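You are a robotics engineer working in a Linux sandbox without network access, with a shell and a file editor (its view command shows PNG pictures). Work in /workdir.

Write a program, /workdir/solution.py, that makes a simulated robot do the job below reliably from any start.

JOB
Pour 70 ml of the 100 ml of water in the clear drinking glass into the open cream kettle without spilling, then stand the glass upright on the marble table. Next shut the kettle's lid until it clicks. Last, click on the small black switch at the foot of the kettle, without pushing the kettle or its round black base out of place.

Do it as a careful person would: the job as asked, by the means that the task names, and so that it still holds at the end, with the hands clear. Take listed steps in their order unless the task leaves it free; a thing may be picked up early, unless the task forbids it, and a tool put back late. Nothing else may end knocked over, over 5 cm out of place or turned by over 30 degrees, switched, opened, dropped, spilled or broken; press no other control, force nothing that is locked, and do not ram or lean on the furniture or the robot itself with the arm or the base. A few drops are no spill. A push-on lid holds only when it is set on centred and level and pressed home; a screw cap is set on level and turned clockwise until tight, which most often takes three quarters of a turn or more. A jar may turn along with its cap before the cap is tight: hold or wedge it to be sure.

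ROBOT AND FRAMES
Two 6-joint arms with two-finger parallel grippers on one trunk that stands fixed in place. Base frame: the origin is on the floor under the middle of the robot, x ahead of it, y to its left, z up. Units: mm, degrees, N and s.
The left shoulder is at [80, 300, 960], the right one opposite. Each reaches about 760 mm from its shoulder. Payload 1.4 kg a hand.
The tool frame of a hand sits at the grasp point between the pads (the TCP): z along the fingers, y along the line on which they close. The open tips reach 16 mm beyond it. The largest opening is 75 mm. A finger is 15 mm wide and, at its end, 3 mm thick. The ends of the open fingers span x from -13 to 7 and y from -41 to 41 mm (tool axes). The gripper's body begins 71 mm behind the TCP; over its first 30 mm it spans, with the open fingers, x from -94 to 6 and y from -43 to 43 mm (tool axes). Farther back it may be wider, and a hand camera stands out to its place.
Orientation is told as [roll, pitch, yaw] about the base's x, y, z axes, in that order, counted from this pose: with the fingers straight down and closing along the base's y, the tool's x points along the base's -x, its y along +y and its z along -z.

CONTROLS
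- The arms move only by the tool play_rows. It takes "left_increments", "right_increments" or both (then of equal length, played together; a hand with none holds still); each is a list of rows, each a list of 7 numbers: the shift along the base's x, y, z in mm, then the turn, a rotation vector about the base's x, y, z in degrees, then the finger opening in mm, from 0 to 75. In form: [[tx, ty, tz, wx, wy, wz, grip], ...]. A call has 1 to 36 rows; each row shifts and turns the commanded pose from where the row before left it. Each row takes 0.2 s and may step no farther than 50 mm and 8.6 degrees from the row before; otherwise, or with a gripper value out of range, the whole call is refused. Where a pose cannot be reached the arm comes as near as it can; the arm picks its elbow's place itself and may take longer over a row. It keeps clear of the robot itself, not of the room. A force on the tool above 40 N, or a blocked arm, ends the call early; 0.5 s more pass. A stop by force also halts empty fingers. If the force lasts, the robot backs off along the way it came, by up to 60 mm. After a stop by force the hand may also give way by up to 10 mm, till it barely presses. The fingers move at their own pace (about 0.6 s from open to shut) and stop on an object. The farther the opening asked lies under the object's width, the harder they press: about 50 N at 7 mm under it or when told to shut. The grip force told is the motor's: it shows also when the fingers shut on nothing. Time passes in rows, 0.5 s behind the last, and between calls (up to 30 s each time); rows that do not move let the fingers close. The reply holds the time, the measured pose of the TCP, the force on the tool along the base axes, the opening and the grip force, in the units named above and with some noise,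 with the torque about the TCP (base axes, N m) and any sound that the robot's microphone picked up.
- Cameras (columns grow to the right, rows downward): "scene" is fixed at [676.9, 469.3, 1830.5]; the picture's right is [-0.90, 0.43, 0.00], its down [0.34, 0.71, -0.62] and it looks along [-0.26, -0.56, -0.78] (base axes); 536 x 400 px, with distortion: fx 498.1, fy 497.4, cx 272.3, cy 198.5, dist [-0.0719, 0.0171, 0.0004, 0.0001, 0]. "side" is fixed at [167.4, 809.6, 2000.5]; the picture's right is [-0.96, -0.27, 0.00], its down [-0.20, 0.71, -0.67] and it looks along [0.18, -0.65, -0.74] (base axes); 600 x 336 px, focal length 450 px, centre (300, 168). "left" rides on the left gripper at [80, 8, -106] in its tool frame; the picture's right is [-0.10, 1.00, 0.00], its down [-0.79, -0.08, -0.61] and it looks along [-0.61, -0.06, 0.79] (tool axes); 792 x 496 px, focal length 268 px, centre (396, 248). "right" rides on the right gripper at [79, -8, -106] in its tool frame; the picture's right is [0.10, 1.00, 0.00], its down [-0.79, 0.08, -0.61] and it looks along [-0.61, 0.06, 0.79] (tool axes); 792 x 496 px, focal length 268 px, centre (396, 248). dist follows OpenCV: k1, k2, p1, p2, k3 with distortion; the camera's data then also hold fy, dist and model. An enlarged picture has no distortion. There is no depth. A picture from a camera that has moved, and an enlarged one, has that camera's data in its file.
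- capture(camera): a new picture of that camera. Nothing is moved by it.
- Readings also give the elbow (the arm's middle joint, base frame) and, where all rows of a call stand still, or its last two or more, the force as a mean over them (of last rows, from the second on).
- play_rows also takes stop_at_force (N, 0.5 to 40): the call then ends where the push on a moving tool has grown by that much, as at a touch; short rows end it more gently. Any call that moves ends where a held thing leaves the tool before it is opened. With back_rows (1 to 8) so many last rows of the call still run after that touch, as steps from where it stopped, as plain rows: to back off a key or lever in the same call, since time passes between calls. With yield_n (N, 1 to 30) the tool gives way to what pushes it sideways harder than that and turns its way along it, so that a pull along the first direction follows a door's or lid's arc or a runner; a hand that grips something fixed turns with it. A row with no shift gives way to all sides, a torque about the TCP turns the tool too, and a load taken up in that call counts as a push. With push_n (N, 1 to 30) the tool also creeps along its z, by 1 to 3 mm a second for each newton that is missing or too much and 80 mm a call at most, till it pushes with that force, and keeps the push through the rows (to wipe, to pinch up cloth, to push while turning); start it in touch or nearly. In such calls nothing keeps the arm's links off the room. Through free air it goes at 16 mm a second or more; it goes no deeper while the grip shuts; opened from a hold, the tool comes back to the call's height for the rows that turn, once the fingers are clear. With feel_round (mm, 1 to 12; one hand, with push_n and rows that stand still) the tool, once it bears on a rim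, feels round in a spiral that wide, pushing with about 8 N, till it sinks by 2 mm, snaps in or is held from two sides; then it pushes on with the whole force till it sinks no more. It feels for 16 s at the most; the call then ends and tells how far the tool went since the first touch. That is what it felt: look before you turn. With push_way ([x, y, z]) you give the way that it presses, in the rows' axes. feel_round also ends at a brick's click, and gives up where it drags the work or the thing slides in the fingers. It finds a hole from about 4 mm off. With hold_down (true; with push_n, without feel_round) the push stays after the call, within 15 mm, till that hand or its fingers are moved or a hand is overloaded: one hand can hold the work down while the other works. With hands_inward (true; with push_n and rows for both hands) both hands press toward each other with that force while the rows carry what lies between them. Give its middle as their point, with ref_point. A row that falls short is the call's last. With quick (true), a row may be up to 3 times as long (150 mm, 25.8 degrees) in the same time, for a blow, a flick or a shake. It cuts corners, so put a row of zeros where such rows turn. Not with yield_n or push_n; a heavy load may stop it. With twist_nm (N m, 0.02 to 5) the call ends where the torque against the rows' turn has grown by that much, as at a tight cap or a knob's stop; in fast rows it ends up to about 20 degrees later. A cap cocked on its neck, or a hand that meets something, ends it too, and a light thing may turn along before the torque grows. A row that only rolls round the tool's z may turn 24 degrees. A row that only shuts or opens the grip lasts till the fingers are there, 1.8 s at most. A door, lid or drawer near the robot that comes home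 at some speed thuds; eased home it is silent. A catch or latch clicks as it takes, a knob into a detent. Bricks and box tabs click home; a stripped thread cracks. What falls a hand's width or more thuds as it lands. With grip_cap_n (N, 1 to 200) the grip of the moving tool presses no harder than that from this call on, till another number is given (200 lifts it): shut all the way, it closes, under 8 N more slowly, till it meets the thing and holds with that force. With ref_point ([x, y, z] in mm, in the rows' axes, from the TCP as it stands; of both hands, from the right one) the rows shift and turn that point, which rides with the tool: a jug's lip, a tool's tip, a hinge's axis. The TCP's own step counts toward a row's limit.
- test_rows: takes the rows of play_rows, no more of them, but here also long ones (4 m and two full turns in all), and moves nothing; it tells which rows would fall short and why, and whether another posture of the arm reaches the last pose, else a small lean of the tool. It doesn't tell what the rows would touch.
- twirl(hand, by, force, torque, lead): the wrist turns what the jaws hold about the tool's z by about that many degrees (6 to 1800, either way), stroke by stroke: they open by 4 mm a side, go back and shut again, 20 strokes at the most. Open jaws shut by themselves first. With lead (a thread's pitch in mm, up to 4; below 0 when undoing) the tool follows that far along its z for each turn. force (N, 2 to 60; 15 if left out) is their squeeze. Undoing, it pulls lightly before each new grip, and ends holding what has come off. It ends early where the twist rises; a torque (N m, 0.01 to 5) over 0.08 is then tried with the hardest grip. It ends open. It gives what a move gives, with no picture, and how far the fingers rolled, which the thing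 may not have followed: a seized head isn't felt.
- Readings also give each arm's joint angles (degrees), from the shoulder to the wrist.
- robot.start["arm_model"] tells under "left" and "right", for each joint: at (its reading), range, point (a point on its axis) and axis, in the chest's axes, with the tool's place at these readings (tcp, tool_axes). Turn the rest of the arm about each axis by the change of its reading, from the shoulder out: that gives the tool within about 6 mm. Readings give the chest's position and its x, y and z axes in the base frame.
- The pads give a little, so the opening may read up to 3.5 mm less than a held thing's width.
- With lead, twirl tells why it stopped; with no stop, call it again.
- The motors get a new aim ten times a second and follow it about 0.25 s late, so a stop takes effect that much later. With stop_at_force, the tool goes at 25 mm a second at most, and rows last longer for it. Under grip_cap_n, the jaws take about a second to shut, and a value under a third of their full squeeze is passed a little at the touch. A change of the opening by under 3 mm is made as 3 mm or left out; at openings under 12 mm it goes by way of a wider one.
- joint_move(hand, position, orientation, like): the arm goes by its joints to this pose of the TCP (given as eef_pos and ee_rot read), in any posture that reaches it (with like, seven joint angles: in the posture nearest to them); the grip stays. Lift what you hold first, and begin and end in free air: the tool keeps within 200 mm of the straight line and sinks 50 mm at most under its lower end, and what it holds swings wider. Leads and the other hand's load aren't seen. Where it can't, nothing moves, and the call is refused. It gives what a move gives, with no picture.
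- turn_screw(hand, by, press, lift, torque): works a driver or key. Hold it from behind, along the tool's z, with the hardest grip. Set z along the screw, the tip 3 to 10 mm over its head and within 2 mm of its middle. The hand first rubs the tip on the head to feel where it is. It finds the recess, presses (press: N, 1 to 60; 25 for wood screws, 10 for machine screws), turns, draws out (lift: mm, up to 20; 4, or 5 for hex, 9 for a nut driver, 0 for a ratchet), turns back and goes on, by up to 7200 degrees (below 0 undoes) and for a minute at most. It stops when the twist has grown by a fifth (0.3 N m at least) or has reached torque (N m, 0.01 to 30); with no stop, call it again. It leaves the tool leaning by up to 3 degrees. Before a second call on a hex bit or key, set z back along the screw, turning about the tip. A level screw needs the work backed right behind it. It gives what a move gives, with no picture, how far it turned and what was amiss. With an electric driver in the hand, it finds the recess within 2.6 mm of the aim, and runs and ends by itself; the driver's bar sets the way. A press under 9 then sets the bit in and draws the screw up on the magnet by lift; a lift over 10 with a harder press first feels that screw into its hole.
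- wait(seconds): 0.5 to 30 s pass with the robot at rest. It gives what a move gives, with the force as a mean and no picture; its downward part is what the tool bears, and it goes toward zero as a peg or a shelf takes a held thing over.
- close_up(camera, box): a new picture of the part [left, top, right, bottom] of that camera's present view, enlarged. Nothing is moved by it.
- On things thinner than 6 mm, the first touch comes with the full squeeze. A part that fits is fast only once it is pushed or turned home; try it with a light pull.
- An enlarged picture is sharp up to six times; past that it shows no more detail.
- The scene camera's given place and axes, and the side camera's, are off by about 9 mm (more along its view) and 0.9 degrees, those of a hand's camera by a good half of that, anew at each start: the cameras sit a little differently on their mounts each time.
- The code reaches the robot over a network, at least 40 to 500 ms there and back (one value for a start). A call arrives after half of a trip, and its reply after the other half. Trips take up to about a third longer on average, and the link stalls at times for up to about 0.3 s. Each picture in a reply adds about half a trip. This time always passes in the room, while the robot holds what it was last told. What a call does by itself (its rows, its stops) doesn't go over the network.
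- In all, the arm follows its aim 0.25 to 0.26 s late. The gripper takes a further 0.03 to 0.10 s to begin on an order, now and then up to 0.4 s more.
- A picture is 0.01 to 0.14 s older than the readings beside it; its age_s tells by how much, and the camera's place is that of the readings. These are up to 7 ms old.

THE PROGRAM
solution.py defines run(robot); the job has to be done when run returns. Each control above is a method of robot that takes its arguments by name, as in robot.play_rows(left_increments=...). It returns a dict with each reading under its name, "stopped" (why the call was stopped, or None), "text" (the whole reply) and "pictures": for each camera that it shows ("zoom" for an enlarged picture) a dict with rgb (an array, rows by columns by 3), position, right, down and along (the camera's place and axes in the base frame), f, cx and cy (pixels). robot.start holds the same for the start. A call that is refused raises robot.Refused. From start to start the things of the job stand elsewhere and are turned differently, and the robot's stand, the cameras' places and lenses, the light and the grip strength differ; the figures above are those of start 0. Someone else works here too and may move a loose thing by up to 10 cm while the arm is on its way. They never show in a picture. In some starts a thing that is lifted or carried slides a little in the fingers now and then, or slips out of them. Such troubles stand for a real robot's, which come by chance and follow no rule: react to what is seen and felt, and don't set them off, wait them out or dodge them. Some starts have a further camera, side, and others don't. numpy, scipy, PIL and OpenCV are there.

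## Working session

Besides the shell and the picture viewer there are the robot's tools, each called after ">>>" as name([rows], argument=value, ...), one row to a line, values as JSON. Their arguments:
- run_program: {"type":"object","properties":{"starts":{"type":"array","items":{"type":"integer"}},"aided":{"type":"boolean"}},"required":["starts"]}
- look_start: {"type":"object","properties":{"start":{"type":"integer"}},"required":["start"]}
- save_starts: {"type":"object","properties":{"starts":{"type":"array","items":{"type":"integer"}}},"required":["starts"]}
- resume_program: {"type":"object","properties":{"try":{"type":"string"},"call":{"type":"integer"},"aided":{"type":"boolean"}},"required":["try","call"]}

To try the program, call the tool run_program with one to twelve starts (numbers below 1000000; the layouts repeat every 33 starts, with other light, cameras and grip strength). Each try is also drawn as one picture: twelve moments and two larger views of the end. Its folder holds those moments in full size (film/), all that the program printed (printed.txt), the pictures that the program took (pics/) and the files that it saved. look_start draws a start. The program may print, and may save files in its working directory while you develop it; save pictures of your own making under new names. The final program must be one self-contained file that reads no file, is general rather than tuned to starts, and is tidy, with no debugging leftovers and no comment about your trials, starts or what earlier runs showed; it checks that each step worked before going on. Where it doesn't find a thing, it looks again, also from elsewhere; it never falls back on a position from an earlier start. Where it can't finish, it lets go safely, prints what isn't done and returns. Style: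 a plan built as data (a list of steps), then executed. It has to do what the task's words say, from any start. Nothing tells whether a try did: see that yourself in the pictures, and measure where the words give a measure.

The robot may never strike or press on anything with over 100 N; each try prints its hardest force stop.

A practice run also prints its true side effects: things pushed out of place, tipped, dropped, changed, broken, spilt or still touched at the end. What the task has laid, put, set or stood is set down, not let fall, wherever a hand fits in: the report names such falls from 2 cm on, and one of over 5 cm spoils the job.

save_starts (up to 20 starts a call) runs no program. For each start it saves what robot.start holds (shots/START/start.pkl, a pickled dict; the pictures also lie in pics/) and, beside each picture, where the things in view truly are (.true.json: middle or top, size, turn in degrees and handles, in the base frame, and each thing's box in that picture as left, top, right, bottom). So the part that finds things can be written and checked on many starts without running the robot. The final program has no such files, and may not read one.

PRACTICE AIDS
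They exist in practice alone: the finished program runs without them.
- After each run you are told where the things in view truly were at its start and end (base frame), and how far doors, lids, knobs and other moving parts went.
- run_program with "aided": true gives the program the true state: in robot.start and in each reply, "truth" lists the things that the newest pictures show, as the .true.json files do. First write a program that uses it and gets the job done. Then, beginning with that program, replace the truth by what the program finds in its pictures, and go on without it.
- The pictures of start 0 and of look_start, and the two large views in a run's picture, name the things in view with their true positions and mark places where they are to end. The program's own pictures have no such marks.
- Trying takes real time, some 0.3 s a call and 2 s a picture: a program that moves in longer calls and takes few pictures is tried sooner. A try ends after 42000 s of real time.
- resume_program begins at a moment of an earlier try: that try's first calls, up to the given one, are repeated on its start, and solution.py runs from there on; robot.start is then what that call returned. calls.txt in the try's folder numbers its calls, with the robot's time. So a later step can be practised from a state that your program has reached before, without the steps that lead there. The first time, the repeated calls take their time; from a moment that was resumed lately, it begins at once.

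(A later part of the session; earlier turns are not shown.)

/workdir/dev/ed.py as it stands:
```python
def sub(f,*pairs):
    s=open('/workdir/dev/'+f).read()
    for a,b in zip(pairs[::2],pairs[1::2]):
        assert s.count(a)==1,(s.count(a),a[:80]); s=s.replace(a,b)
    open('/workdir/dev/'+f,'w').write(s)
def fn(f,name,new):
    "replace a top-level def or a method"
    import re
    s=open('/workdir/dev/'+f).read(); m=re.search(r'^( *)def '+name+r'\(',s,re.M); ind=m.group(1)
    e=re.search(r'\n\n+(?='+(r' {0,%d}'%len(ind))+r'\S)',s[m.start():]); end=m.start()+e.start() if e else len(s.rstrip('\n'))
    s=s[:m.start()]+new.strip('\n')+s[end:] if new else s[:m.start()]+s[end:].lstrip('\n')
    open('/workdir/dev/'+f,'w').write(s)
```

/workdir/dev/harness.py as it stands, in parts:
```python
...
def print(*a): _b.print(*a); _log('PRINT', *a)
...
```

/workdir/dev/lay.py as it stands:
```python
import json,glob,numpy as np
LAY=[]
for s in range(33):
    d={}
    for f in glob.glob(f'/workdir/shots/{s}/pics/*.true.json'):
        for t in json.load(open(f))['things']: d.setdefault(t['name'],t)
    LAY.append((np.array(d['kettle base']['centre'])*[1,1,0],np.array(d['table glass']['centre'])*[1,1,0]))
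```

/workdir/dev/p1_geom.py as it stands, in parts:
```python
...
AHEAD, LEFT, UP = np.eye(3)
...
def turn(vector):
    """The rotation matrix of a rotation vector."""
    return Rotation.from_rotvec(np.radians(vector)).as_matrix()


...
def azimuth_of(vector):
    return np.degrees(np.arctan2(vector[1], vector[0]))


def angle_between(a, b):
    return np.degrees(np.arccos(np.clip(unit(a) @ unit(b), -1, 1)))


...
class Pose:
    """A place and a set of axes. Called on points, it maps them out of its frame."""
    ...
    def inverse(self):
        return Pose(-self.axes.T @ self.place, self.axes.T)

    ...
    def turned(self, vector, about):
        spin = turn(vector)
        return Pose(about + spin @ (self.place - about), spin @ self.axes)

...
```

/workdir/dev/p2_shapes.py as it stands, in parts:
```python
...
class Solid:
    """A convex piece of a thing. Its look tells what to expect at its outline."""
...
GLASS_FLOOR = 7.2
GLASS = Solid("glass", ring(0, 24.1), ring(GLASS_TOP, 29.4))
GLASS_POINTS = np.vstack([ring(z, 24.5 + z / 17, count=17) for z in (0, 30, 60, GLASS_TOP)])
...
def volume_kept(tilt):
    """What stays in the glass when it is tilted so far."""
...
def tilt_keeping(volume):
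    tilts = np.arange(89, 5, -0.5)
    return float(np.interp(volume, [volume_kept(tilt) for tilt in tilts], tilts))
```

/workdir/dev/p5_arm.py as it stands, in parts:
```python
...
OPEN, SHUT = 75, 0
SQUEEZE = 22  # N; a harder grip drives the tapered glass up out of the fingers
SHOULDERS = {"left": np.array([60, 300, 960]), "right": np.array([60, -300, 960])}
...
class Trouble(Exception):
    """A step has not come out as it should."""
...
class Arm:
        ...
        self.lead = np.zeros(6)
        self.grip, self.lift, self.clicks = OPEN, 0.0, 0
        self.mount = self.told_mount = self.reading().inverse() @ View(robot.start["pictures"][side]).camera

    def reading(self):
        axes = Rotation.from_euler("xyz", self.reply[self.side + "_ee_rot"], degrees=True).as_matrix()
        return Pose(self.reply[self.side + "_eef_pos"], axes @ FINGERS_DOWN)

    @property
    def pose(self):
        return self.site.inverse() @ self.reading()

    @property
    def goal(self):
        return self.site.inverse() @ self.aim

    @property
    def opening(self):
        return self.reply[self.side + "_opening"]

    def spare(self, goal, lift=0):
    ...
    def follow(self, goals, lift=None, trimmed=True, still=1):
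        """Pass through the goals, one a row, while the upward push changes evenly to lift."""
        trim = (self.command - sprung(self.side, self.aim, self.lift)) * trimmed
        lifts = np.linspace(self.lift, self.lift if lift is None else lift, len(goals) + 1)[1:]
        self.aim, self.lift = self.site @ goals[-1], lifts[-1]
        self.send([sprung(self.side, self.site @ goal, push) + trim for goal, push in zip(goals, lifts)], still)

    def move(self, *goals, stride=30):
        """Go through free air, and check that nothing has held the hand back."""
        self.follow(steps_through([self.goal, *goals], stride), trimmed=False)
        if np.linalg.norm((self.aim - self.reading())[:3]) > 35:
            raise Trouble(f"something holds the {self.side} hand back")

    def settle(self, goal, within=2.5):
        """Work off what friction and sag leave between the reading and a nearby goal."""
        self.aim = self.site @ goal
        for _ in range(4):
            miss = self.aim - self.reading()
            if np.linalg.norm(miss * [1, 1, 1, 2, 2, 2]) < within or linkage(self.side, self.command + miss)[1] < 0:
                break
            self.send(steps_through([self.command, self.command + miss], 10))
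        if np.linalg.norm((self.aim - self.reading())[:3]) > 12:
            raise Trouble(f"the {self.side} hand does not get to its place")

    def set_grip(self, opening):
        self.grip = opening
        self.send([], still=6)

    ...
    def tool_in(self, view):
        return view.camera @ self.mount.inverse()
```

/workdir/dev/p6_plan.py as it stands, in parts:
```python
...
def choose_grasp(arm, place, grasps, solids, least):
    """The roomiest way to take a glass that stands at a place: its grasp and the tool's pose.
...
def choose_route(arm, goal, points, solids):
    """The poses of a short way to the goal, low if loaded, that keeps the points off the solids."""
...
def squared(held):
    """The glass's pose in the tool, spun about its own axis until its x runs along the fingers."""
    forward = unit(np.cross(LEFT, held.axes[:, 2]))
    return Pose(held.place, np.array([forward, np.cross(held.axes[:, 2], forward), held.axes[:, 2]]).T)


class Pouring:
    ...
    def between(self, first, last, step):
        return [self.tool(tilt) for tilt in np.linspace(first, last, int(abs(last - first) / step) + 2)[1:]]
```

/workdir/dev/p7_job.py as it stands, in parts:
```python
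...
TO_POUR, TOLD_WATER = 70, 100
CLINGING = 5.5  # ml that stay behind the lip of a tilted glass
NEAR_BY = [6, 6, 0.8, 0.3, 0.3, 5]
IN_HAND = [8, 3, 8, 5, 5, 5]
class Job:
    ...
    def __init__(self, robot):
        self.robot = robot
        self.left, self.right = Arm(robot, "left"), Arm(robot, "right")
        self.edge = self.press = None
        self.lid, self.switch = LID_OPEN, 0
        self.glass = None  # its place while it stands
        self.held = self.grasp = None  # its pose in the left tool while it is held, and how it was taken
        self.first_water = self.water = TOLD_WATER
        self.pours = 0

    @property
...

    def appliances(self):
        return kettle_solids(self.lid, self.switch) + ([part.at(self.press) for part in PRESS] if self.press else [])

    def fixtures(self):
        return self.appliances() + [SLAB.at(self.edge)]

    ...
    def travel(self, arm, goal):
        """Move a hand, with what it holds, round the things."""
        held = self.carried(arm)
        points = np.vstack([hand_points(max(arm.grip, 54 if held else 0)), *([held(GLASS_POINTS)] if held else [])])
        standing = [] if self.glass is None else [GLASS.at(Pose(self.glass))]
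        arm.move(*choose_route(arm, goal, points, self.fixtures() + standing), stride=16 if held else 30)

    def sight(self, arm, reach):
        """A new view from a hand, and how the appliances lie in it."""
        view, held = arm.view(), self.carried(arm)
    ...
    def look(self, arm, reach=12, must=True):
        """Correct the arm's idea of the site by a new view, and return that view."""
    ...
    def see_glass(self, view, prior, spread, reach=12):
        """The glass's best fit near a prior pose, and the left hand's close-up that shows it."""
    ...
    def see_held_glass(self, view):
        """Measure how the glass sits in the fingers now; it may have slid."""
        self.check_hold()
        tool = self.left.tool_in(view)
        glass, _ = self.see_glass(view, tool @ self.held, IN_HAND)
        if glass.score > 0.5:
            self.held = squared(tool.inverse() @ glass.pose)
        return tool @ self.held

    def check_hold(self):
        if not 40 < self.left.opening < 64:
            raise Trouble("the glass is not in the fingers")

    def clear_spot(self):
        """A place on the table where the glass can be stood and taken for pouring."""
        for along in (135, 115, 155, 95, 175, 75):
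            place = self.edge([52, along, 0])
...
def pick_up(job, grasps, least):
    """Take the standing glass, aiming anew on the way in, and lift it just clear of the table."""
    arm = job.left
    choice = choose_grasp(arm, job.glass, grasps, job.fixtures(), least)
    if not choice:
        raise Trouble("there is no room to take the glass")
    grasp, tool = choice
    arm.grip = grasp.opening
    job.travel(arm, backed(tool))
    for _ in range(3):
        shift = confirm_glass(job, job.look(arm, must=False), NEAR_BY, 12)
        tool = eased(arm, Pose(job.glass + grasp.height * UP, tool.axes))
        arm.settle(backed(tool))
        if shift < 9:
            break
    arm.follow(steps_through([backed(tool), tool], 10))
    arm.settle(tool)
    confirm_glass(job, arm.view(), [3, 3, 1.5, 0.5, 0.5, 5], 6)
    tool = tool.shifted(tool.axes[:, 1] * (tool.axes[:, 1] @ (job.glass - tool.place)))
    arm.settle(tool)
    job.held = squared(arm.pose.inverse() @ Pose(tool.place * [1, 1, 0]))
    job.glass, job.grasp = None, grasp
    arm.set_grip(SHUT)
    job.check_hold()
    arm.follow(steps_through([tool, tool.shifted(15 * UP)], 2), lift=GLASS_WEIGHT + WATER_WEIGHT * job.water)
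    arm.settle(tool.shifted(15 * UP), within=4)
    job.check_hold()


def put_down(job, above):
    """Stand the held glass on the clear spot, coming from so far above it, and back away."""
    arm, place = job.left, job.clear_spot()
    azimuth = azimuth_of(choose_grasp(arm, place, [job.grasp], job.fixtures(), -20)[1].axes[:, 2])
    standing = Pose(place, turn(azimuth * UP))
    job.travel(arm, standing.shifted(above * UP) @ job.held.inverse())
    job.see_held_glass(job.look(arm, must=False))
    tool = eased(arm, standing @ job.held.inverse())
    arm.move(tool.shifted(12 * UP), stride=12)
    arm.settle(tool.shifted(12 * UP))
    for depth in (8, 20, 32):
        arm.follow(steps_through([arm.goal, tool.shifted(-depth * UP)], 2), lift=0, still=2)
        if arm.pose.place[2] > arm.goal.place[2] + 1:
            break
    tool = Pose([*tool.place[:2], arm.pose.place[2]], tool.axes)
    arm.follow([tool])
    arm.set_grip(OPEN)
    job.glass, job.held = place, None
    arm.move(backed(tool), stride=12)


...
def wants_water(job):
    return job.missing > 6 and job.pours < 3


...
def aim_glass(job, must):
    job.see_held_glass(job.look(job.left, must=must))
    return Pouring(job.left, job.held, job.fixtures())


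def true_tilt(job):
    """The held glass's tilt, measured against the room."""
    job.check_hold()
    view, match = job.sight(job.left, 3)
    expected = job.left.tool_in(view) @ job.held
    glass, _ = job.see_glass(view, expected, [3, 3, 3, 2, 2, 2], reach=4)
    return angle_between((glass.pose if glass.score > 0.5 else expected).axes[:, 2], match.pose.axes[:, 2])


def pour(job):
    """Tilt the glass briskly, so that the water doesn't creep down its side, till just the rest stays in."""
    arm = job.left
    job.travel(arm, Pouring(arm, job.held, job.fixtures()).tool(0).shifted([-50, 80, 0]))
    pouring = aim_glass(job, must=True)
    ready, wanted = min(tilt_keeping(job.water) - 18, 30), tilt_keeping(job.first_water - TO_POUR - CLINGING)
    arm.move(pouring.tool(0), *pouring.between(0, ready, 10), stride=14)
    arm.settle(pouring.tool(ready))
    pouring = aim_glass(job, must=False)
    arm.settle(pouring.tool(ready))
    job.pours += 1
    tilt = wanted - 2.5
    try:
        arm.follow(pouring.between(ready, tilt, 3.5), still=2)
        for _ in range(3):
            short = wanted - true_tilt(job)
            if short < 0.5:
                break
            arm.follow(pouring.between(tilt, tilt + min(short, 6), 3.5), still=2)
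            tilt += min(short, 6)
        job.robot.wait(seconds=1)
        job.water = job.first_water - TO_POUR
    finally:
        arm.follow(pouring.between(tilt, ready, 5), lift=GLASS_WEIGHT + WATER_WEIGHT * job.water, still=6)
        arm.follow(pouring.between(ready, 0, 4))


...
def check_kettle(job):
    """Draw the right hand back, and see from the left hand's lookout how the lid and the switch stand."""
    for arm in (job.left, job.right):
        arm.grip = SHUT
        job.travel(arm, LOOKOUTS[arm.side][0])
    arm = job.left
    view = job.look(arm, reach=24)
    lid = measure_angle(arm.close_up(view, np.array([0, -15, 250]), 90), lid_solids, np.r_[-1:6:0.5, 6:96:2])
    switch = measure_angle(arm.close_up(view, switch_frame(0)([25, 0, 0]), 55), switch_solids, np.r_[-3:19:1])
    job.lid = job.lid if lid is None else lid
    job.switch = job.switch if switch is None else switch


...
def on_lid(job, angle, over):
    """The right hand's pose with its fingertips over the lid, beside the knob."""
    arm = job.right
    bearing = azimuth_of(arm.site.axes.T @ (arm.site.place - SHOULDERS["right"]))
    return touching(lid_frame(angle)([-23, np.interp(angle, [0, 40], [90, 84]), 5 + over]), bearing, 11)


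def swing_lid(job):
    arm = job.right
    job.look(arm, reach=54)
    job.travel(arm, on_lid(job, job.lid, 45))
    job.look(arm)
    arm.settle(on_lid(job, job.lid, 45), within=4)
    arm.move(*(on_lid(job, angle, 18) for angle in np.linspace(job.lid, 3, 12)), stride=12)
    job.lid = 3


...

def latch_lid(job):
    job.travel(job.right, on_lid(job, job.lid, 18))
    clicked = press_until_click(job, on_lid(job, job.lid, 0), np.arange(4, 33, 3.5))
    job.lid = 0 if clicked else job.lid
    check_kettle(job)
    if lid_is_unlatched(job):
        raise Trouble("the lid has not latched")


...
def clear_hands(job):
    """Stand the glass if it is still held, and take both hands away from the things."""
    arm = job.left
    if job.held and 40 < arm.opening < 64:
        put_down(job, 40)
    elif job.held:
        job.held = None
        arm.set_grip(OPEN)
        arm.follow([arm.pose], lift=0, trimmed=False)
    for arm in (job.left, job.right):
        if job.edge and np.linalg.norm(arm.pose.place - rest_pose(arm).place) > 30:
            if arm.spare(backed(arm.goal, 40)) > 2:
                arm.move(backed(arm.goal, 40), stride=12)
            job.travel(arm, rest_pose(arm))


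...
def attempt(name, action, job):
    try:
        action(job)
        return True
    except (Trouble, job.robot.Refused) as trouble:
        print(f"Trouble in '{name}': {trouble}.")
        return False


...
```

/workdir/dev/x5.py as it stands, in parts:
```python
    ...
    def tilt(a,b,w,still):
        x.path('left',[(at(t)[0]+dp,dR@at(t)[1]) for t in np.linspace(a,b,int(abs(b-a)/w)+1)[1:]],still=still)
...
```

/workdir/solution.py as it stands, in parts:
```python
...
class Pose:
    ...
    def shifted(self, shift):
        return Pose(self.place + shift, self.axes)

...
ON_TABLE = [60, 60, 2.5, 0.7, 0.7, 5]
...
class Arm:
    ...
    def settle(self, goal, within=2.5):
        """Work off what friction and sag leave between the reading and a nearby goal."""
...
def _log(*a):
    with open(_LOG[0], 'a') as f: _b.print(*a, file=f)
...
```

View /tmp/v/a.png

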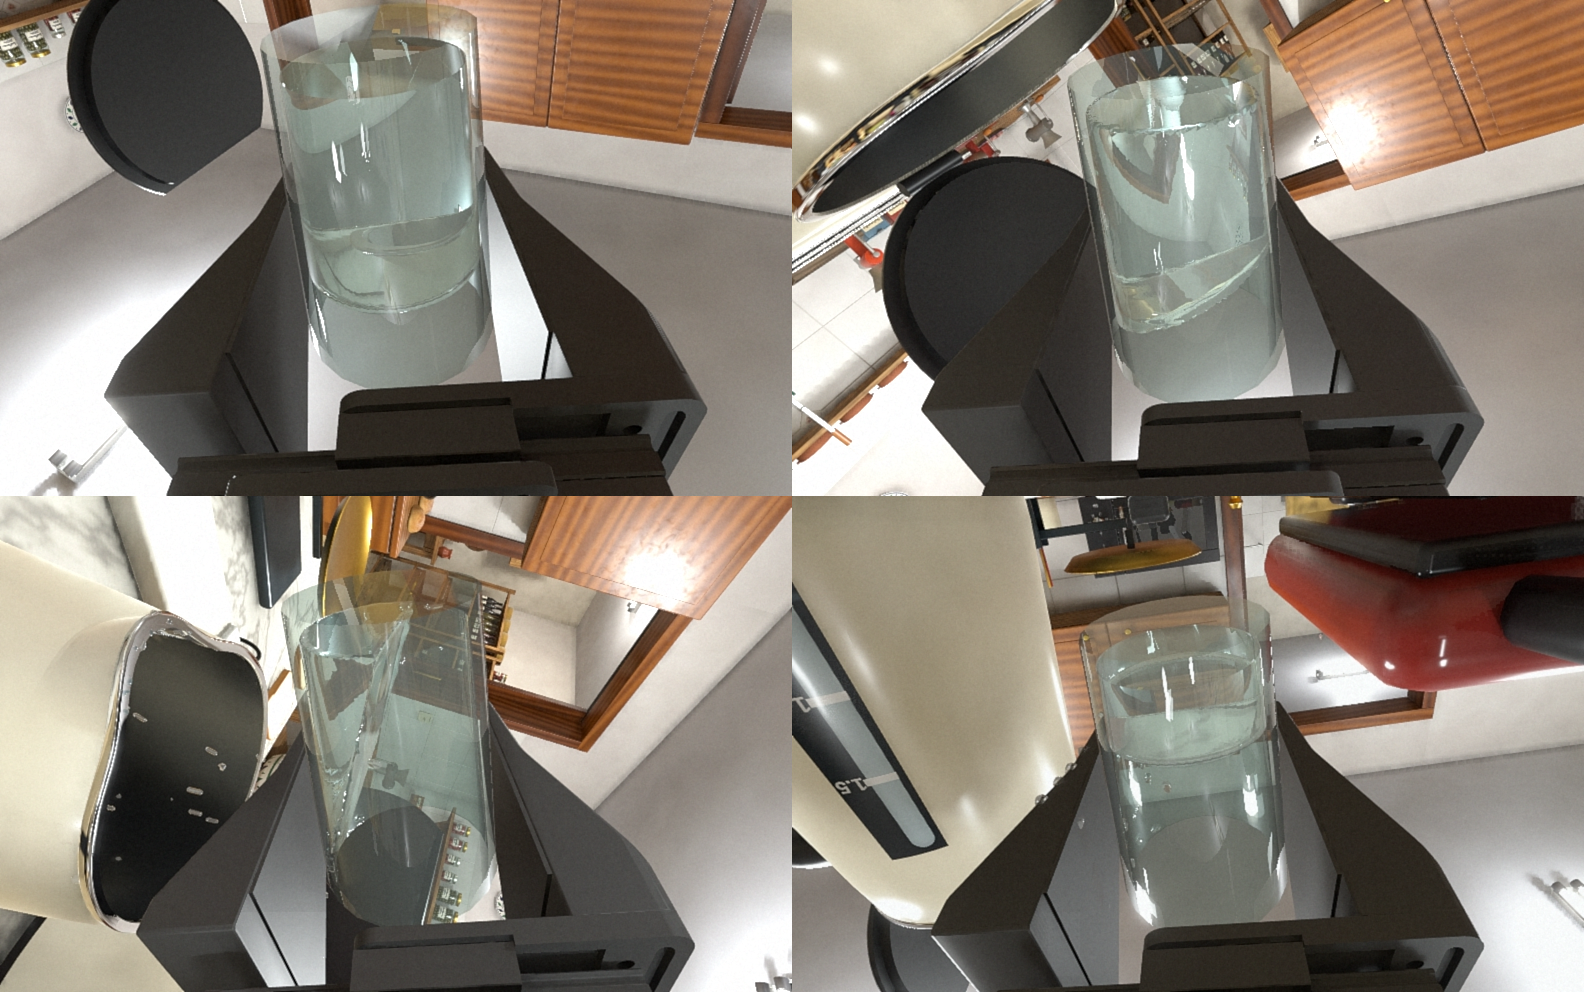

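```bash
cd /workdir/dev; export OPENBLAS_NUM_THREADS=1; cat t_tilt3.py; time python3 t_tilt2.py 012 013 014 015 016; python3 t_tilt3.py
```

```text
from dv import *
D=pickle.load(open('/tmp/tilt.pkl','rb')); E={}
for run,left,rec in D:
    r=rec[-1]; g=r['g'][1][:,2]; T=r['tool'][1]; h=T@r['held'][1][:,2]; inhand=T.T@g; sym=T@unit(inhand*[1,0,1])
    e=dict(true=r['true'],now=angle_between(g,r['up']),room=angle_between(g,r['room']),held=angle_between(h,r['up']),sym=angle_between(sym,r['up']),symroom=angle_between(sym,r['room']),site=angle_between(g,UP),symsite=angle_between(sym,UP),base=angle_between(sym,r['base']),mix=angle_between(g+h+sym,r['up']))
    for k,v in e.items(): E.setdefault(k,[]).append((v,left,r['true']))
for k,v in E.items():
    v=np.array(v); res=v[:,1]+2.7*v[:,0]; print(k,'bias to true %.2f sd %.2f | ml sd %.2f range %.1f %.1f'%((v[:,0]-v[:,2]).mean(),(v[:,0]-v[:,2]).std(),res.std(),(res-res.mean()).min(),(res-res.mean()).max()))
true bias to true 0.00 sd 0.00 | ml sd 1.92 range -2.8 3.0
now bias to true -0.25 sd 0.95 | ml sd 2.99 range -5.1 6.9
room bias to true -0.06 sd 0.93 | ml sd 3.02 range -5.2 7.2
held bias to true -0.54 sd 0.83 | ml sd 2.19 range -4.7 3.5
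sym bias to true -0.07 sd 1.24 | ml sd 3.88 range -10.3 8.0
symroom bias to true 0.12 sd 1.21 | ml sd 3.88 range -10.0 7.9
site bias to true -0.09 sd 0.90 | ml sd 2.94 range -4.7 9.0
symsite bias to true 0.08 sd 1.23 | ml sd 3.89 range -9.1 8.2
base bias to true -0.39 sd 2.46 | ml sd 6.89 range -12.8 16.5
mix bias to true -0.29 sd 0.85 | ml sd 2.70 range -6.2 5.0
real	1m4.101s
user	1m3.246s
sys	0m1.120s
```

```bash
cd /workdir/dev; export OPENBLAS_NUM_THREADS=1; cat > t_tilt4.py <<'E'
from dv import *
D=pickle.load(open('/tmp/tilt.pkl','rb')); R=[]
for run,left,rec in D:
    r=rec[-1]; T=r['tool'][1]; h=T@r['held'][1][:,2]; est=angle_between(h,r['up'])
    R.append(left-volume_kept(est)); print(run,'est %.1f true %d left %.1f cling %.1f n%d'%(est,r['true'],left,R[-1],len(rec)))
print(np.mean(R),np.std(R),[ (t,round(volume_kept(t),1)) for t in range(68,78)])
E
python3 t_tilt4.py; cat ed.py
```

```text
012_start28 est 72.9 true 74 left 30.2 cling 5.3 n2
013_start66 est 73.1 true 73 left 28.1 cling 3.7 n2
013_start67 est 73.0 true 74 left 28.5 cling 3.9 n2
013_start68 est 72.8 true 74 left 25.0 cling -0.3 n2
013_start70 est 70.8 true 72 left 36.2 cling 5.4 n2
013_start71 est 73.7 true 73 left 29.5 cling 6.6 n2
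013_start74 est 73.1 true 74 left 29.9 cling 5.5 n2
014_start71 est 72.3 true 73 left 31.3 cling 4.6 n2
014_start73 est 73.2 true 72 left 32.0 cling 7.9 n2
014_start74 est 72.9 true 73 left 31.6 cling 6.6 n2
014_start86 est 72.3 true 72 left 34.1 cling 7.5 n2
014_start93 est 73.0 true 74 left 25.7 cling 1.0 n3
014_start97 est 72.8 true 73 left 29.2 cling 3.9 n2
015_start101 est 73.9 true 73 left 28.5 cling 6.1 n2
015_start102 est 72.1 true 73 left 30.9 cling 3.8 n2
015_start105 est 72.1 true 74 left 30.2 cling 3.0 n2
015_start108 est 73.8 true 74 left 25.0 cling 2.5 n2
015_start111 est 73.1 true 74 left 30.6 cling 6.1 n2
015_start117 est 72.3 true 74 left 29.2 cling 2.7 n2
015_start120 est 73.1 true 74 left 25.7 cling 1.2 n2
015_start121 est 70.4 true 72 left 32.3 cling 0.3 n3
015_start122 est 73.2 true 74 left 27.8 cling 3.5 n2
016_start112 est 71.5 true 73 left 32.0 cling 3.1 n2
016_start117 est 72.8 true 73 left 29.5 cling 4.1 n2
016_start122 est 74.0 true 73 left 27.8 cling 5.8 n2
016_start86 est 71.6 true 72 left 36.2 cling 7.6 n2
4.286013706482008 2.1997183497621444 [(68, np.float64(39.2)), (69, np.float64(36.2)), (70, np.float64(33.2)), (71, np.float64(30.3)), (72, np.float64(27.5)), (73, np.float64(24.7)), (74, np.float64(22.1)), (75, np.float64(19.5)), (76, np.float64(17.0)), (77, np.float64(14.7))]
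def sub(f,*pairs):
    s=open('/workdir/dev/'+f).read()
    for a,b in zip(pairs[::2],pairs[1::2]):
        assert s.count(a)==1,(s.count(a),a[:80]); s=s.replace(a,b)
    open('/workdir/dev/'+f,'w').write(s)
def fn(f,name,new):
    "replace a top-level def or a method"
    import re
    s=open('/workdir/dev/'+f).read(); m=re.search(r'^( *)def '+name+r'\(',s,re.M); ind=m.group(1)
    e=re.search(r'\n\n+(?='+(r' {0,%d}'%len(ind))+r'\S)',s[m.start():]); end=m.start()+e.start() if e else len(s.rstrip('\n'))
    s=s[:m.start()]+new.strip('\n')+s[end:] if new else s[:m.start()]+s[end:].lstrip('\n')
    open('/workdir/dev/'+f,'w').write(s)
```

```bash
cd /workdir/dev; export OPENBLAS_NUM_THREADS=1; cp p7_job.py /tmp/p7_016.py; python3 - <<'E'
from ed import *
sub('p5_arm.py','SQUEEZE = 22  # N; a harder grip drives the tapered glass up out of the fingers','SQUEEZE = 30  # N; a much harder grip drives the tapered glass up out of the fingers')
sub('p2_shapes.py','''GLASS = Solid("glass"''','''GLASS_TAPER = 0.118  # how much wider it gets with each mm of height
GLASS = Solid("glass"''')
sub('p7_job.py',
'CLINGING = 5.5  # ml','CLINGING = 4.3  # ml',
'''        self.held = self.grasp = None  # its pose in the left tool while it is held, and how it was taken
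''','''        self.held = None  # its pose in the left tool while it is held
        self.grasp = self.width = None  # how it was taken, and how wide it is between the fingers
''',
'''        self.pours = 0
''','''        self.pours, self.last_tilt = 0, None
''',
'''    def check_hold(self):
        if not 40 < self.left.opening < 64:
            raise Trouble("the glass is not in the fingers")
''','''    def check_hold(self):
        """Feel that the glass is still held, and by its taper how far it has slid."""
        if not self.has_glass:
            raise Trouble("the glass is not in the fingers")
        self.held = self.held @ Pose((self.width - self.left.opening) / GLASS_TAPER * UP)
        self.width = self.left.opening
''',
'''    def appliances(self):''','''    @property
    def has_glass(self):
        return self.held is not None and 40 < self.left.opening < 64

    def appliances(self):''',
'''        """Measure how the glass sits in the fingers now; it may have slid."""
        self.check_hold()
        tool = self.left.tool_in(view)
        glass, _ = self.see_glass(view, tool @ self.held, IN_HAND)
        if glass.score > 0.5:
            self.held = squared(tool.inverse() @ glass.pose)
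        return tool @ self.held
''','''        """Measure how the glass sits in the fingers now; it may have slid or turned."""
        tool = self.left.tool_in(view)
        glass, _ = self.see_glass(view, tool @ self.held, IN_HAND, 8)
        if glass.score > 0.5:
            self.held = squared(tool.inverse() @ glass.pose)
''',
'''        arm.move(*choose_route(arm, goal, points, self.fixtures() + standing), stride=16 if held else 30)
''','''        arm.move(*choose_route(arm, goal, points, self.fixtures() + standing), stride=16 if held else 30)
        if held:
            self.check_hold()
''',
'''    arm.set_grip(SHUT)
    job.check_hold()
''','''    arm.set_grip(SHUT)
    job.width = arm.opening
    job.check_hold()
''',
'''    azimuth = azimuth_of(choose_grasp(arm, place, [job.grasp], job.fixtures(), -20)[1].axes[:, 2])
    standing = Pose(place, turn(azimuth * UP))
''','''    _, tool = choose_grasp(arm, place, [job.grasp], job.fixtures(), -20) or (None, arm.goal)
    standing = Pose(place, turn(azimuth_of(tool.axes[:, 2]) * UP))
''',
'''    job.see_held_glass(job.look(job.left, must=must))
''','''    job.check_hold()
    job.see_held_glass(job.look(job.left, must=must))
''',
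'''    expected = job.left.tool_in(view) @ job.held
    glass, _ = job.see_glass(view, expected, [3, 3, 3, 2, 2, 2], reach=4)
    return angle_between((glass.pose if glass.score > 0.5 else expected).axes[:, 2], match.pose.axes[:, 2])
''','''    return angle_between((job.left.tool_in(view) @ job.held).axes[:, 2], match.pose.axes[:, 2])
''',
'''    ready, wanted = min(tilt_keeping(job.water) - 18, 30), tilt_keeping(job.first_water - TO_POUR - CLINGING)
''','''    clinging = np.clip(job.water - volume_kept(job.last_tilt), 0, 12) if job.last_tilt else CLINGING
    ready, wanted = min(tilt_keeping(job.water) - 18, 30), tilt_keeping(job.first_water - TO_POUR - clinging)
''',
'''        for _ in range(3):
            short = wanted - true_tilt(job)
            if short < 0.5:
                break
            arm.follow(pouring.between(tilt, tilt + min(short, 6), 3.5), still=2)
            tilt += min(short, 6)
        job.robot.wait(seconds=1)
        job.water = job.first_water - TO_POUR
''','''        for _ in range(4):
            short = min(wanted - true_tilt(job), 6)
            if short < 0.4:
                break
            arm.follow(pouring.between(tilt, tilt + short, 3.5), still=2)
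            tilt += short
        job.robot.wait(seconds=1)
        job.water, job.last_tilt = job.first_water - TO_POUR, wanted - min(short, 0.4)
''',
'job.missing > 6 and','job.missing > 4.5 and',
'''    job.switch = job.switch if switch is None else switch
''','''    job.switch = job.switch if switch is None else switch
''',
'''    if job.held and 40 < arm.opening < 64:
''','''    if job.has_glass:
''',
'except (Trouble, job.robot.Refused) as','except (Trouble, ValueError, job.robot.Refused) as',
'''def latch_lid(job):
    job.travel(job.right, on_lid(job, job.lid, 18))
''','''def latch_lid(job):
    if np.linalg.norm(job.right.goal.place - on_lid(job, job.lid, 18).place) > 30:
        job.look(job.right, reach=54)
        job.travel(job.right, on_lid(job, job.lid, 45))
        job.look(job.right)
''',
)
E
grep -n "def see_glass" -A3 p7_job.py; grep -n "see_glass(" p7_job.py
```

```text
72:    def see_glass(self, view, prior, spread, reach=12):
73-        """The glass's best fit near a prior pose, and the left hand's close-up that shows it."""
74-        close = self.left.close_up(view, prior(45 * UP), 75)
75-        close.cover(hand_solids(OPEN)[2:], self.left.tool_in(close))
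72:    def see_glass(self, view, prior, spread, reach=12):
84:        glass, _ = self.see_glass(view, tool @ self.held, IN_HAND, 8)
148:    glass, close = job.see_glass(job.look(arm), Pose(place), ON_TABLE)
181:    glass, _ = job.see_glass(view, Pose(job.glass), spread, reach)
```

```bash
cd /workdir/dev; export OPENBLAS_NUM_THREADS=1; python3 - <<'E'
from ed import *
fn('p7_job.py','swing_lid','''
def approach(job, goal):
    """Bring the right hand to a pose near the kettle, looking before and after."""
    job.look(job.right, reach=54)
    job.travel(job.right, goal)
    job.look(job.right)


def swing_lid(job):
    arm = job.right
    approach(job, on_lid(job, job.lid, 45))
    arm.settle(on_lid(job, job.lid, 45), within=4)
    arm.move(*(on_lid(job, angle, 18) for angle in np.linspace(job.lid, 3, 12)), stride=12)
    job.lid = 3
''')
sub('p7_job.py','''        job.look(job.right, reach=54)
        job.travel(job.right, on_lid(job, job.lid, 45))
        job.look(job.right)
''','''        approach(job, on_lid(job, job.lid, 45))
''','''    job.look(job.right, reach=54)
    job.travel(job.right, touch.shifted([-25, -15, 45]))
    job.look(job.right)
''','''    approach(job, touch.shifted([-25, -15, 45]))
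''','def see_glass(self, view, prior, spread, reach=12):','def see_glass(self, view, prior, spread, reach):',
'job.see_glass(job.look(arm), Pose(place), ON_TABLE)','job.see_glass(job.look(arm), Pose(place), ON_TABLE, 12)')
E
cat build.sh
cat > fault_ab.py <<'E'
# dev only: a short first pour, and a glass that is not where it was seen
CLINGING = -5
_at2 = attempt; _F = []
def attempt(name, action, job):
    ok = _at2(name, action, job)
    if name == 'find the glass' and ok and not _F: _F.append(1); job.glass = job.glass + [-8, 42, 0]; _log('FAULT glass belief moved')
    return ok
E
./build.sh dev; cat fault_ab.py >> /workdir/solution.py; python3 -c "import ast;ast.parse(open('/workdir/solution.py').read())"; python3 -c "
from lay import LAY
for k in (10,11,15,16,17,19,24,25,26,29,30,32): print(k,LAY[k])"
```

```text
#!/bin/bash
cd /workdir/dev
python3 - "$1" <<'P'
import glob,sys
parts=[open(f).read().strip('\n') for f in sorted(glob.glob('p[1-9]_*.py'))]
s='\n\n\n'.join(parts)+'\n'
if sys.argv[1]=='dev': s+=open('harness.py').read()
open('/workdir/solution.py','w').write(s); compile(s,'solution.py','exec'); print(len(s.splitlines()),'lines')
P
1430 lines
10 (array([630., -32.,   0.]), array([549., 116.,   0.]))
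11 (array([630., -32.,   0.]), array([545., 114.,   0.]))
15 (array([630., -32.,   0.]), array([567., 118.,   0.]))
16 (array([680., -32.,   0.]), array([557., 136.,   0.]))
17 (array([680., -32.,   0.]), array([603., 114.,   0.]))
19 (array([630., -32.,   0.]), array([504., 154.,   0.]))
24 (array([580., -82.,   0.]), array([517.,  53.,   0.]))
25 (array([630., -82.,   0.]), array([546.,  60.,   0.]))
26 (array([630., -82.,   0.]), array([510.,  63.,   0.]))
29 (array([630., -82.,   0.]), array([563.,  71.,   0.]))
30 (array([630., -32.,   0.]), array([590., 121.,   0.]))
32 (array([630., -32.,   0.]), array([583., 111.,   0.]))
```

>>> run_program(starts=[86,142,151], aided=true)

```text
start 86: the program ran to its end; ended at 276 s after 161 calls; force stops 0; side effects: none; picture: runs/017_start86/film.png
truly, at the start (base frame, mm): table glass middle [553.0, 167.0, 905.0], turned -94.0 degrees; kettle middle [680.0, -63.0, 974.0], turned -90.0 degrees; marble table top [950.0, 200.0, 860.0], turned 90.0 degrees; kettle lid middle [681.0, -85.0, 1132.0], turned to 82.0 degrees (shut 0.0, open 82.0); kettle switch middle [583.0, -87.0, 898.0], turned to 0.0 degrees (shut 0.0, open 14.0); kettle base middle [680.0, -32.0, 871.0], turned -90.0 degrees; toaster browning dial middle [562.0, -430.0, 898.0], turned to 100.0 degrees (shut 0.0, open 250.0); toaster lever middle [671.0, -400.0, 986.0], slid to -0.0 (shut 0.0, open 76.0); sandwich press plate middle [713.0, 320.0, 953.0], turned to -0.0 degrees (shut 0.0, open 100.0); toaster middle [702.0, -400.0, 955.0], turned -90.0 degrees; sandwich press middle [736.0, 320.0, 894.0], turned -90.0 degrees
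truly, at the end (base frame, mm): table glass middle [580.0, 101.0, 905.0], turned -103.0 degrees; kettle middle [680.0, -63.0, 974.0], turned -90.0 degrees; marble table top [950.0, 200.0, 860.0], turned 90.0 degrees; kettle lid middle [681.0, -35.0, 1075.0], turned to -0.0 degrees (shut 0.0, open 82.0); kettle switch middle [584.0, -87.0, 889.0], turned to 14.0 degrees (shut 0.0, open 14.0); kettle base middle [680.0, -32.0, 871.0], turned -90.0 degrees; toaster cancel button middle [565.0, -370.0, 898.0], slid to -0.0 (shut 0.0, open 2.0); toaster browning dial middle [562.0, -430.0, 898.0], turned to 100.0 degrees (shut 0.0, open 250.0); sandwich press switch middle [599.0, 210.0, 888.0], turned to -7.0 degrees (shut -7.0, open 7.0); toaster lever middle [671.0, -400.0, 986.0], slid to -0.0 (shut 0.0, open 76.0); sandwich press plate middle [713.0, 320.0, 953.0], turned to -0.0 degrees (shut 0.0, open 100.0); toaster middle [702.0, -400.0, 955.0], turned -90.0 degrees; sandwich press middle [736.0, 320.0, 894.0], turned -90.0 degrees
truly, parts that move: kettle lid turns from 0 (shut) to 82 (open) degrees: 82 at the start, -0 to 82 on the way, -0 at the end; kettle switch turns from 0 (shut) to 14 (open) degrees: 0 at the start, 0 to 14 on the way, 14 at the end; toaster browning dial turns from 0 (shut) to 250 (open) degrees: 100 at the start, 100 to 100 on the way, 100 at the end; toaster lever slides from 0 (shut) to 76 (open) mm: -0 at the start, -0 to -0 on the way, -0 at the end; sandwich press plate turns from 0 (shut) to 100 (open) degrees: -0 at the start, -0 to -0 on the way, -0 at the end; toaster cancel button slides from 0 (shut) to 2 (open) mm: -0 at the start, -0 to -0 on the way, -0 at the end; sandwich press switch turns from -7 (shut) to 7 (open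) degrees: -7 at the start, -7 to -7 on the way, -7 at the end
Trouble in 'take the glass': the glass is no longer where it stood.
Trouble in 'check the water': 12 ml are still missing.
Poured 70 ml; 30 ml are left in the glass.
Done: the water is in the kettle, the lid is latched and the switch is on.

start 142: the program ran to its end; ended at 97 s after 40 calls; force stops 0; side effects: table glass tipped; spilled 90 ml or g; something was spilt; picture: runs/017_start142/film.png
truly, at the start (base frame, mm): table glass middle [549.0, 116.0, 905.0], turned -53.0 degrees; kettle middle [630.0, -63.0, 974.0], turned -90.0 degrees; marble table top [900.0, 200.0, 860.0], turned 90.0 degrees; kettle lid middle [631.0, -85.0, 1132.0], turned to 82.0 degrees (shut 0.0, open 82.0); kettle switch middle [533.0, -87.0, 898.0], turned to 0.0 degrees (shut 0.0, open 14.0); kettle base middle [630.0, -32.0, 871.0], turned -90.0 degrees; sandwich press switch middle [549.0, 210.0, 888.0], turned to -7.0 degrees (shut -7.0, open 7.0); toaster middle [652.0, -400.0, 955.0], turned -90.0 degrees; sandwich press plate middle [663.0, 320.0, 953.0], turned to -0.0 degrees (shut 0.0, open 100.0); sandwich press middle [686.0, 320.0, 894.0], turned -90.0 degrees
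truly, at the end (base frame, mm): table glass middle [490.0, 133.0, 886.0], turned -88.0 degrees; kettle middle [632.0, -64.0, 974.0], turned -93.0 degrees; marble table top [900.0, 200.0, 860.0], turned 90.0 degrees; kettle lid middle [632.0, -86.0, 1132.0], turned to 81.8 degrees (shut 0.0, open 82.0); kettle switch middle [535.0, -84.0, 898.0], turned to 0.0 degrees (shut 0.0, open 14.0); kettle base middle [630.0, -32.0, 871.0], turned -90.0 degrees; toaster cancel button middle [515.0, -370.0, 898.0], slid to -0.0 (shut 0.0, open 2.0); toaster browning dial middle [512.0, -430.0, 898.0], turned to 100.0 degrees (shut 0.0, open 250.0); sandwich press switch middle [549.0, 210.0, 888.0], turned to -7.0 degrees (shut -7.0, open 7.0); toaster lever middle [621.0, -400.0, 986.0], slid to -0.0 (shut 0.0, open 76.0); sandwich press plate middle [663.0, 320.0, 953.0], turned to -0.0 degrees (shut 0.0, open 100.0); toaster middle [652.0, -400.0, 955.0], turned -90.0 degrees; sandwich press middle [686.0, 320.0, 894.0], turned -90.0 degrees
truly, parts that move: kettle lid turns from 0 (shut) to 82 (open) degrees: 82 at the start, 81.8 to 82 on the way, 81.8 at the end; kettle switch turns from 0 (shut) to 14 (open) degrees: 0 at the start, 0 to 0 on the way, 0 at the end; sandwich press switch turns from -7 (shut) to 7 (open) degrees: -7 at the start, -7 to -7 on the way, -7 at the end; sandwich press plate turns from 0 (shut) to 100 (open) degrees: -0 at the start, -0 to -0 on the way, -0 at the end; toaster cancel button slides from 0 (shut) to 2 (open) mm: -0 at the start, -0 to -0 on the way, -0 at the end; toaster browning dial turns from 0 (shut) to 250 (open) degrees: 100 at the start, 100 to 100 on the way, 100 at the end; toaster lever slides from 0 (shut) to 76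 (open) mm: -0 at the start, -0 to -0 on the way, -0 at the end
Trouble in 'move the glass into the open': the glass is no longer where it stood.
Trouble in 'find the glass': the left arm stopped: out of reach.
Trouble in 'find the glass': the left arm stopped: out of reach.
Trouble in 'find the glass': the left arm stopped: out of reach.
Trouble in 'find the glass': the left arm stopped: out of reach.
Not done: find the glass; move the glass into the open; take the glass; pour the water; stand the glass on the table; check the water; look at the lid and the switch; swing the lid down; press the lid till it clicks; click the switch on.

start 151: the program ran to its end; ended at 310 s after 162 calls; force stops 0; side effects: none; picture: runs/017_start151/film.png
truly, at the start (base frame, mm): table glass middle [504.0, 154.0, 905.0], turned 10.0 degrees; kettle middle [630.0, -63.0, 974.0], turned -90.0 degrees; marble table top [900.0, 200.0, 860.0], turned 90.0 degrees; kettle lid middle [631.0, -85.0, 1132.0], turned to 82.0 degrees (shut 0.0, open 82.0); kettle switch middle [533.0, -87.0, 898.0], turned to 0.0 degrees (shut 0.0, open 14.0); kettle base middle [630.0, -32.0, 871.0], turned -90.0 degrees; toaster browning dial middle [512.0, -430.0, 898.0], turned to 100.0 degrees (shut 0.0, open 250.0); toaster lever middle [621.0, -400.0, 986.0], slid to -0.0 (shut 0.0, open 76.0); toaster middle [652.0, -400.0, 955.0], turned -90.0 degrees; sandwich press plate middle [663.0, 320.0, 953.0], turned to -0.0 degrees (shut 0.0, open 100.0); sandwich press middle [686.0, 320.0, 894.0], turned -90.0 degrees
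truly, at the end (base frame, mm): table glass middle [523.0, 94.0, 905.0], turned 1.0 degrees; kettle middle [630.0, -63.0, 974.0], turned -90.0 degrees; marble table top [900.0, 200.0, 860.0], turned 90.0 degrees; kettle lid middle [631.0, -35.0, 1075.0], turned to -0.0 degrees (shut 0.0, open 82.0); kettle switch middle [534.0, -87.0, 889.0], turned to 14.0 degrees (shut 0.0, open 14.0); kettle base middle [630.0, -32.0, 871.0], turned -90.0 degrees; toaster cancel button middle [515.0, -370.0, 898.0], slid to -0.0 (shut 0.0, open 2.0); toaster browning dial middle [512.0, -430.0, 898.0], turned to 100.0 degrees (shut 0.0, open 250.0); sandwich press switch middle [549.0, 210.0, 888.0], turned to -7.0 degrees (shut -7.0, open 7.0); toaster lever middle [621.0, -400.0, 986.0], slid to -0.0 (shut 0.0, open 76.0); sandwich press plate middle [663.0, 320.0, 953.0], turned to -0.0 degrees (shut 0.0, open 100.0); toaster middle [652.0, -400.0, 955.0], turned -90.0 degrees; sandwich press middle [686.0, 320.0, 894.0], turned -90.0 degrees
truly, parts that move: kettle lid turns from 0 (shut) to 82 (open) degrees: 82 at the start, -0 to 82 on the way, -0 at the end; kettle switch turns from 0 (shut) to 14 (open) degrees: 0 at the start, 0 to 14 on the way, 14 at the end; toaster browning dial turns from 0 (shut) to 250 (open) degrees: 100 at the start, 100 to 100 on the way, 100 at the end; toaster lever slides from 0 (shut) to 76 (open) mm: -0 at the start, -0 to -0 on the way, -0 at the end; sandwich press plate turns from 0 (shut) to 100 (open) degrees: -0 at the start, -0 to -0 on the way, -0 at the end; sandwich press switch turns from -7 (shut) to 7 (open) degrees: -7 at the start, -7 to -7 on the way, -7 at the end; toaster cancel button slides from 0 (shut) to 2 (open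) mm: -0 at the start, -0 to -0 on the way, -0 at the end
Trouble in 'take the glass': the glass is no longer where it stood.
Trouble in 'check the water': 8 ml are still missing.
Poured 71 ml; 30 ml are left in the glass.
Done: the water is in the kettle, the lid is latched and the switch is on.
```

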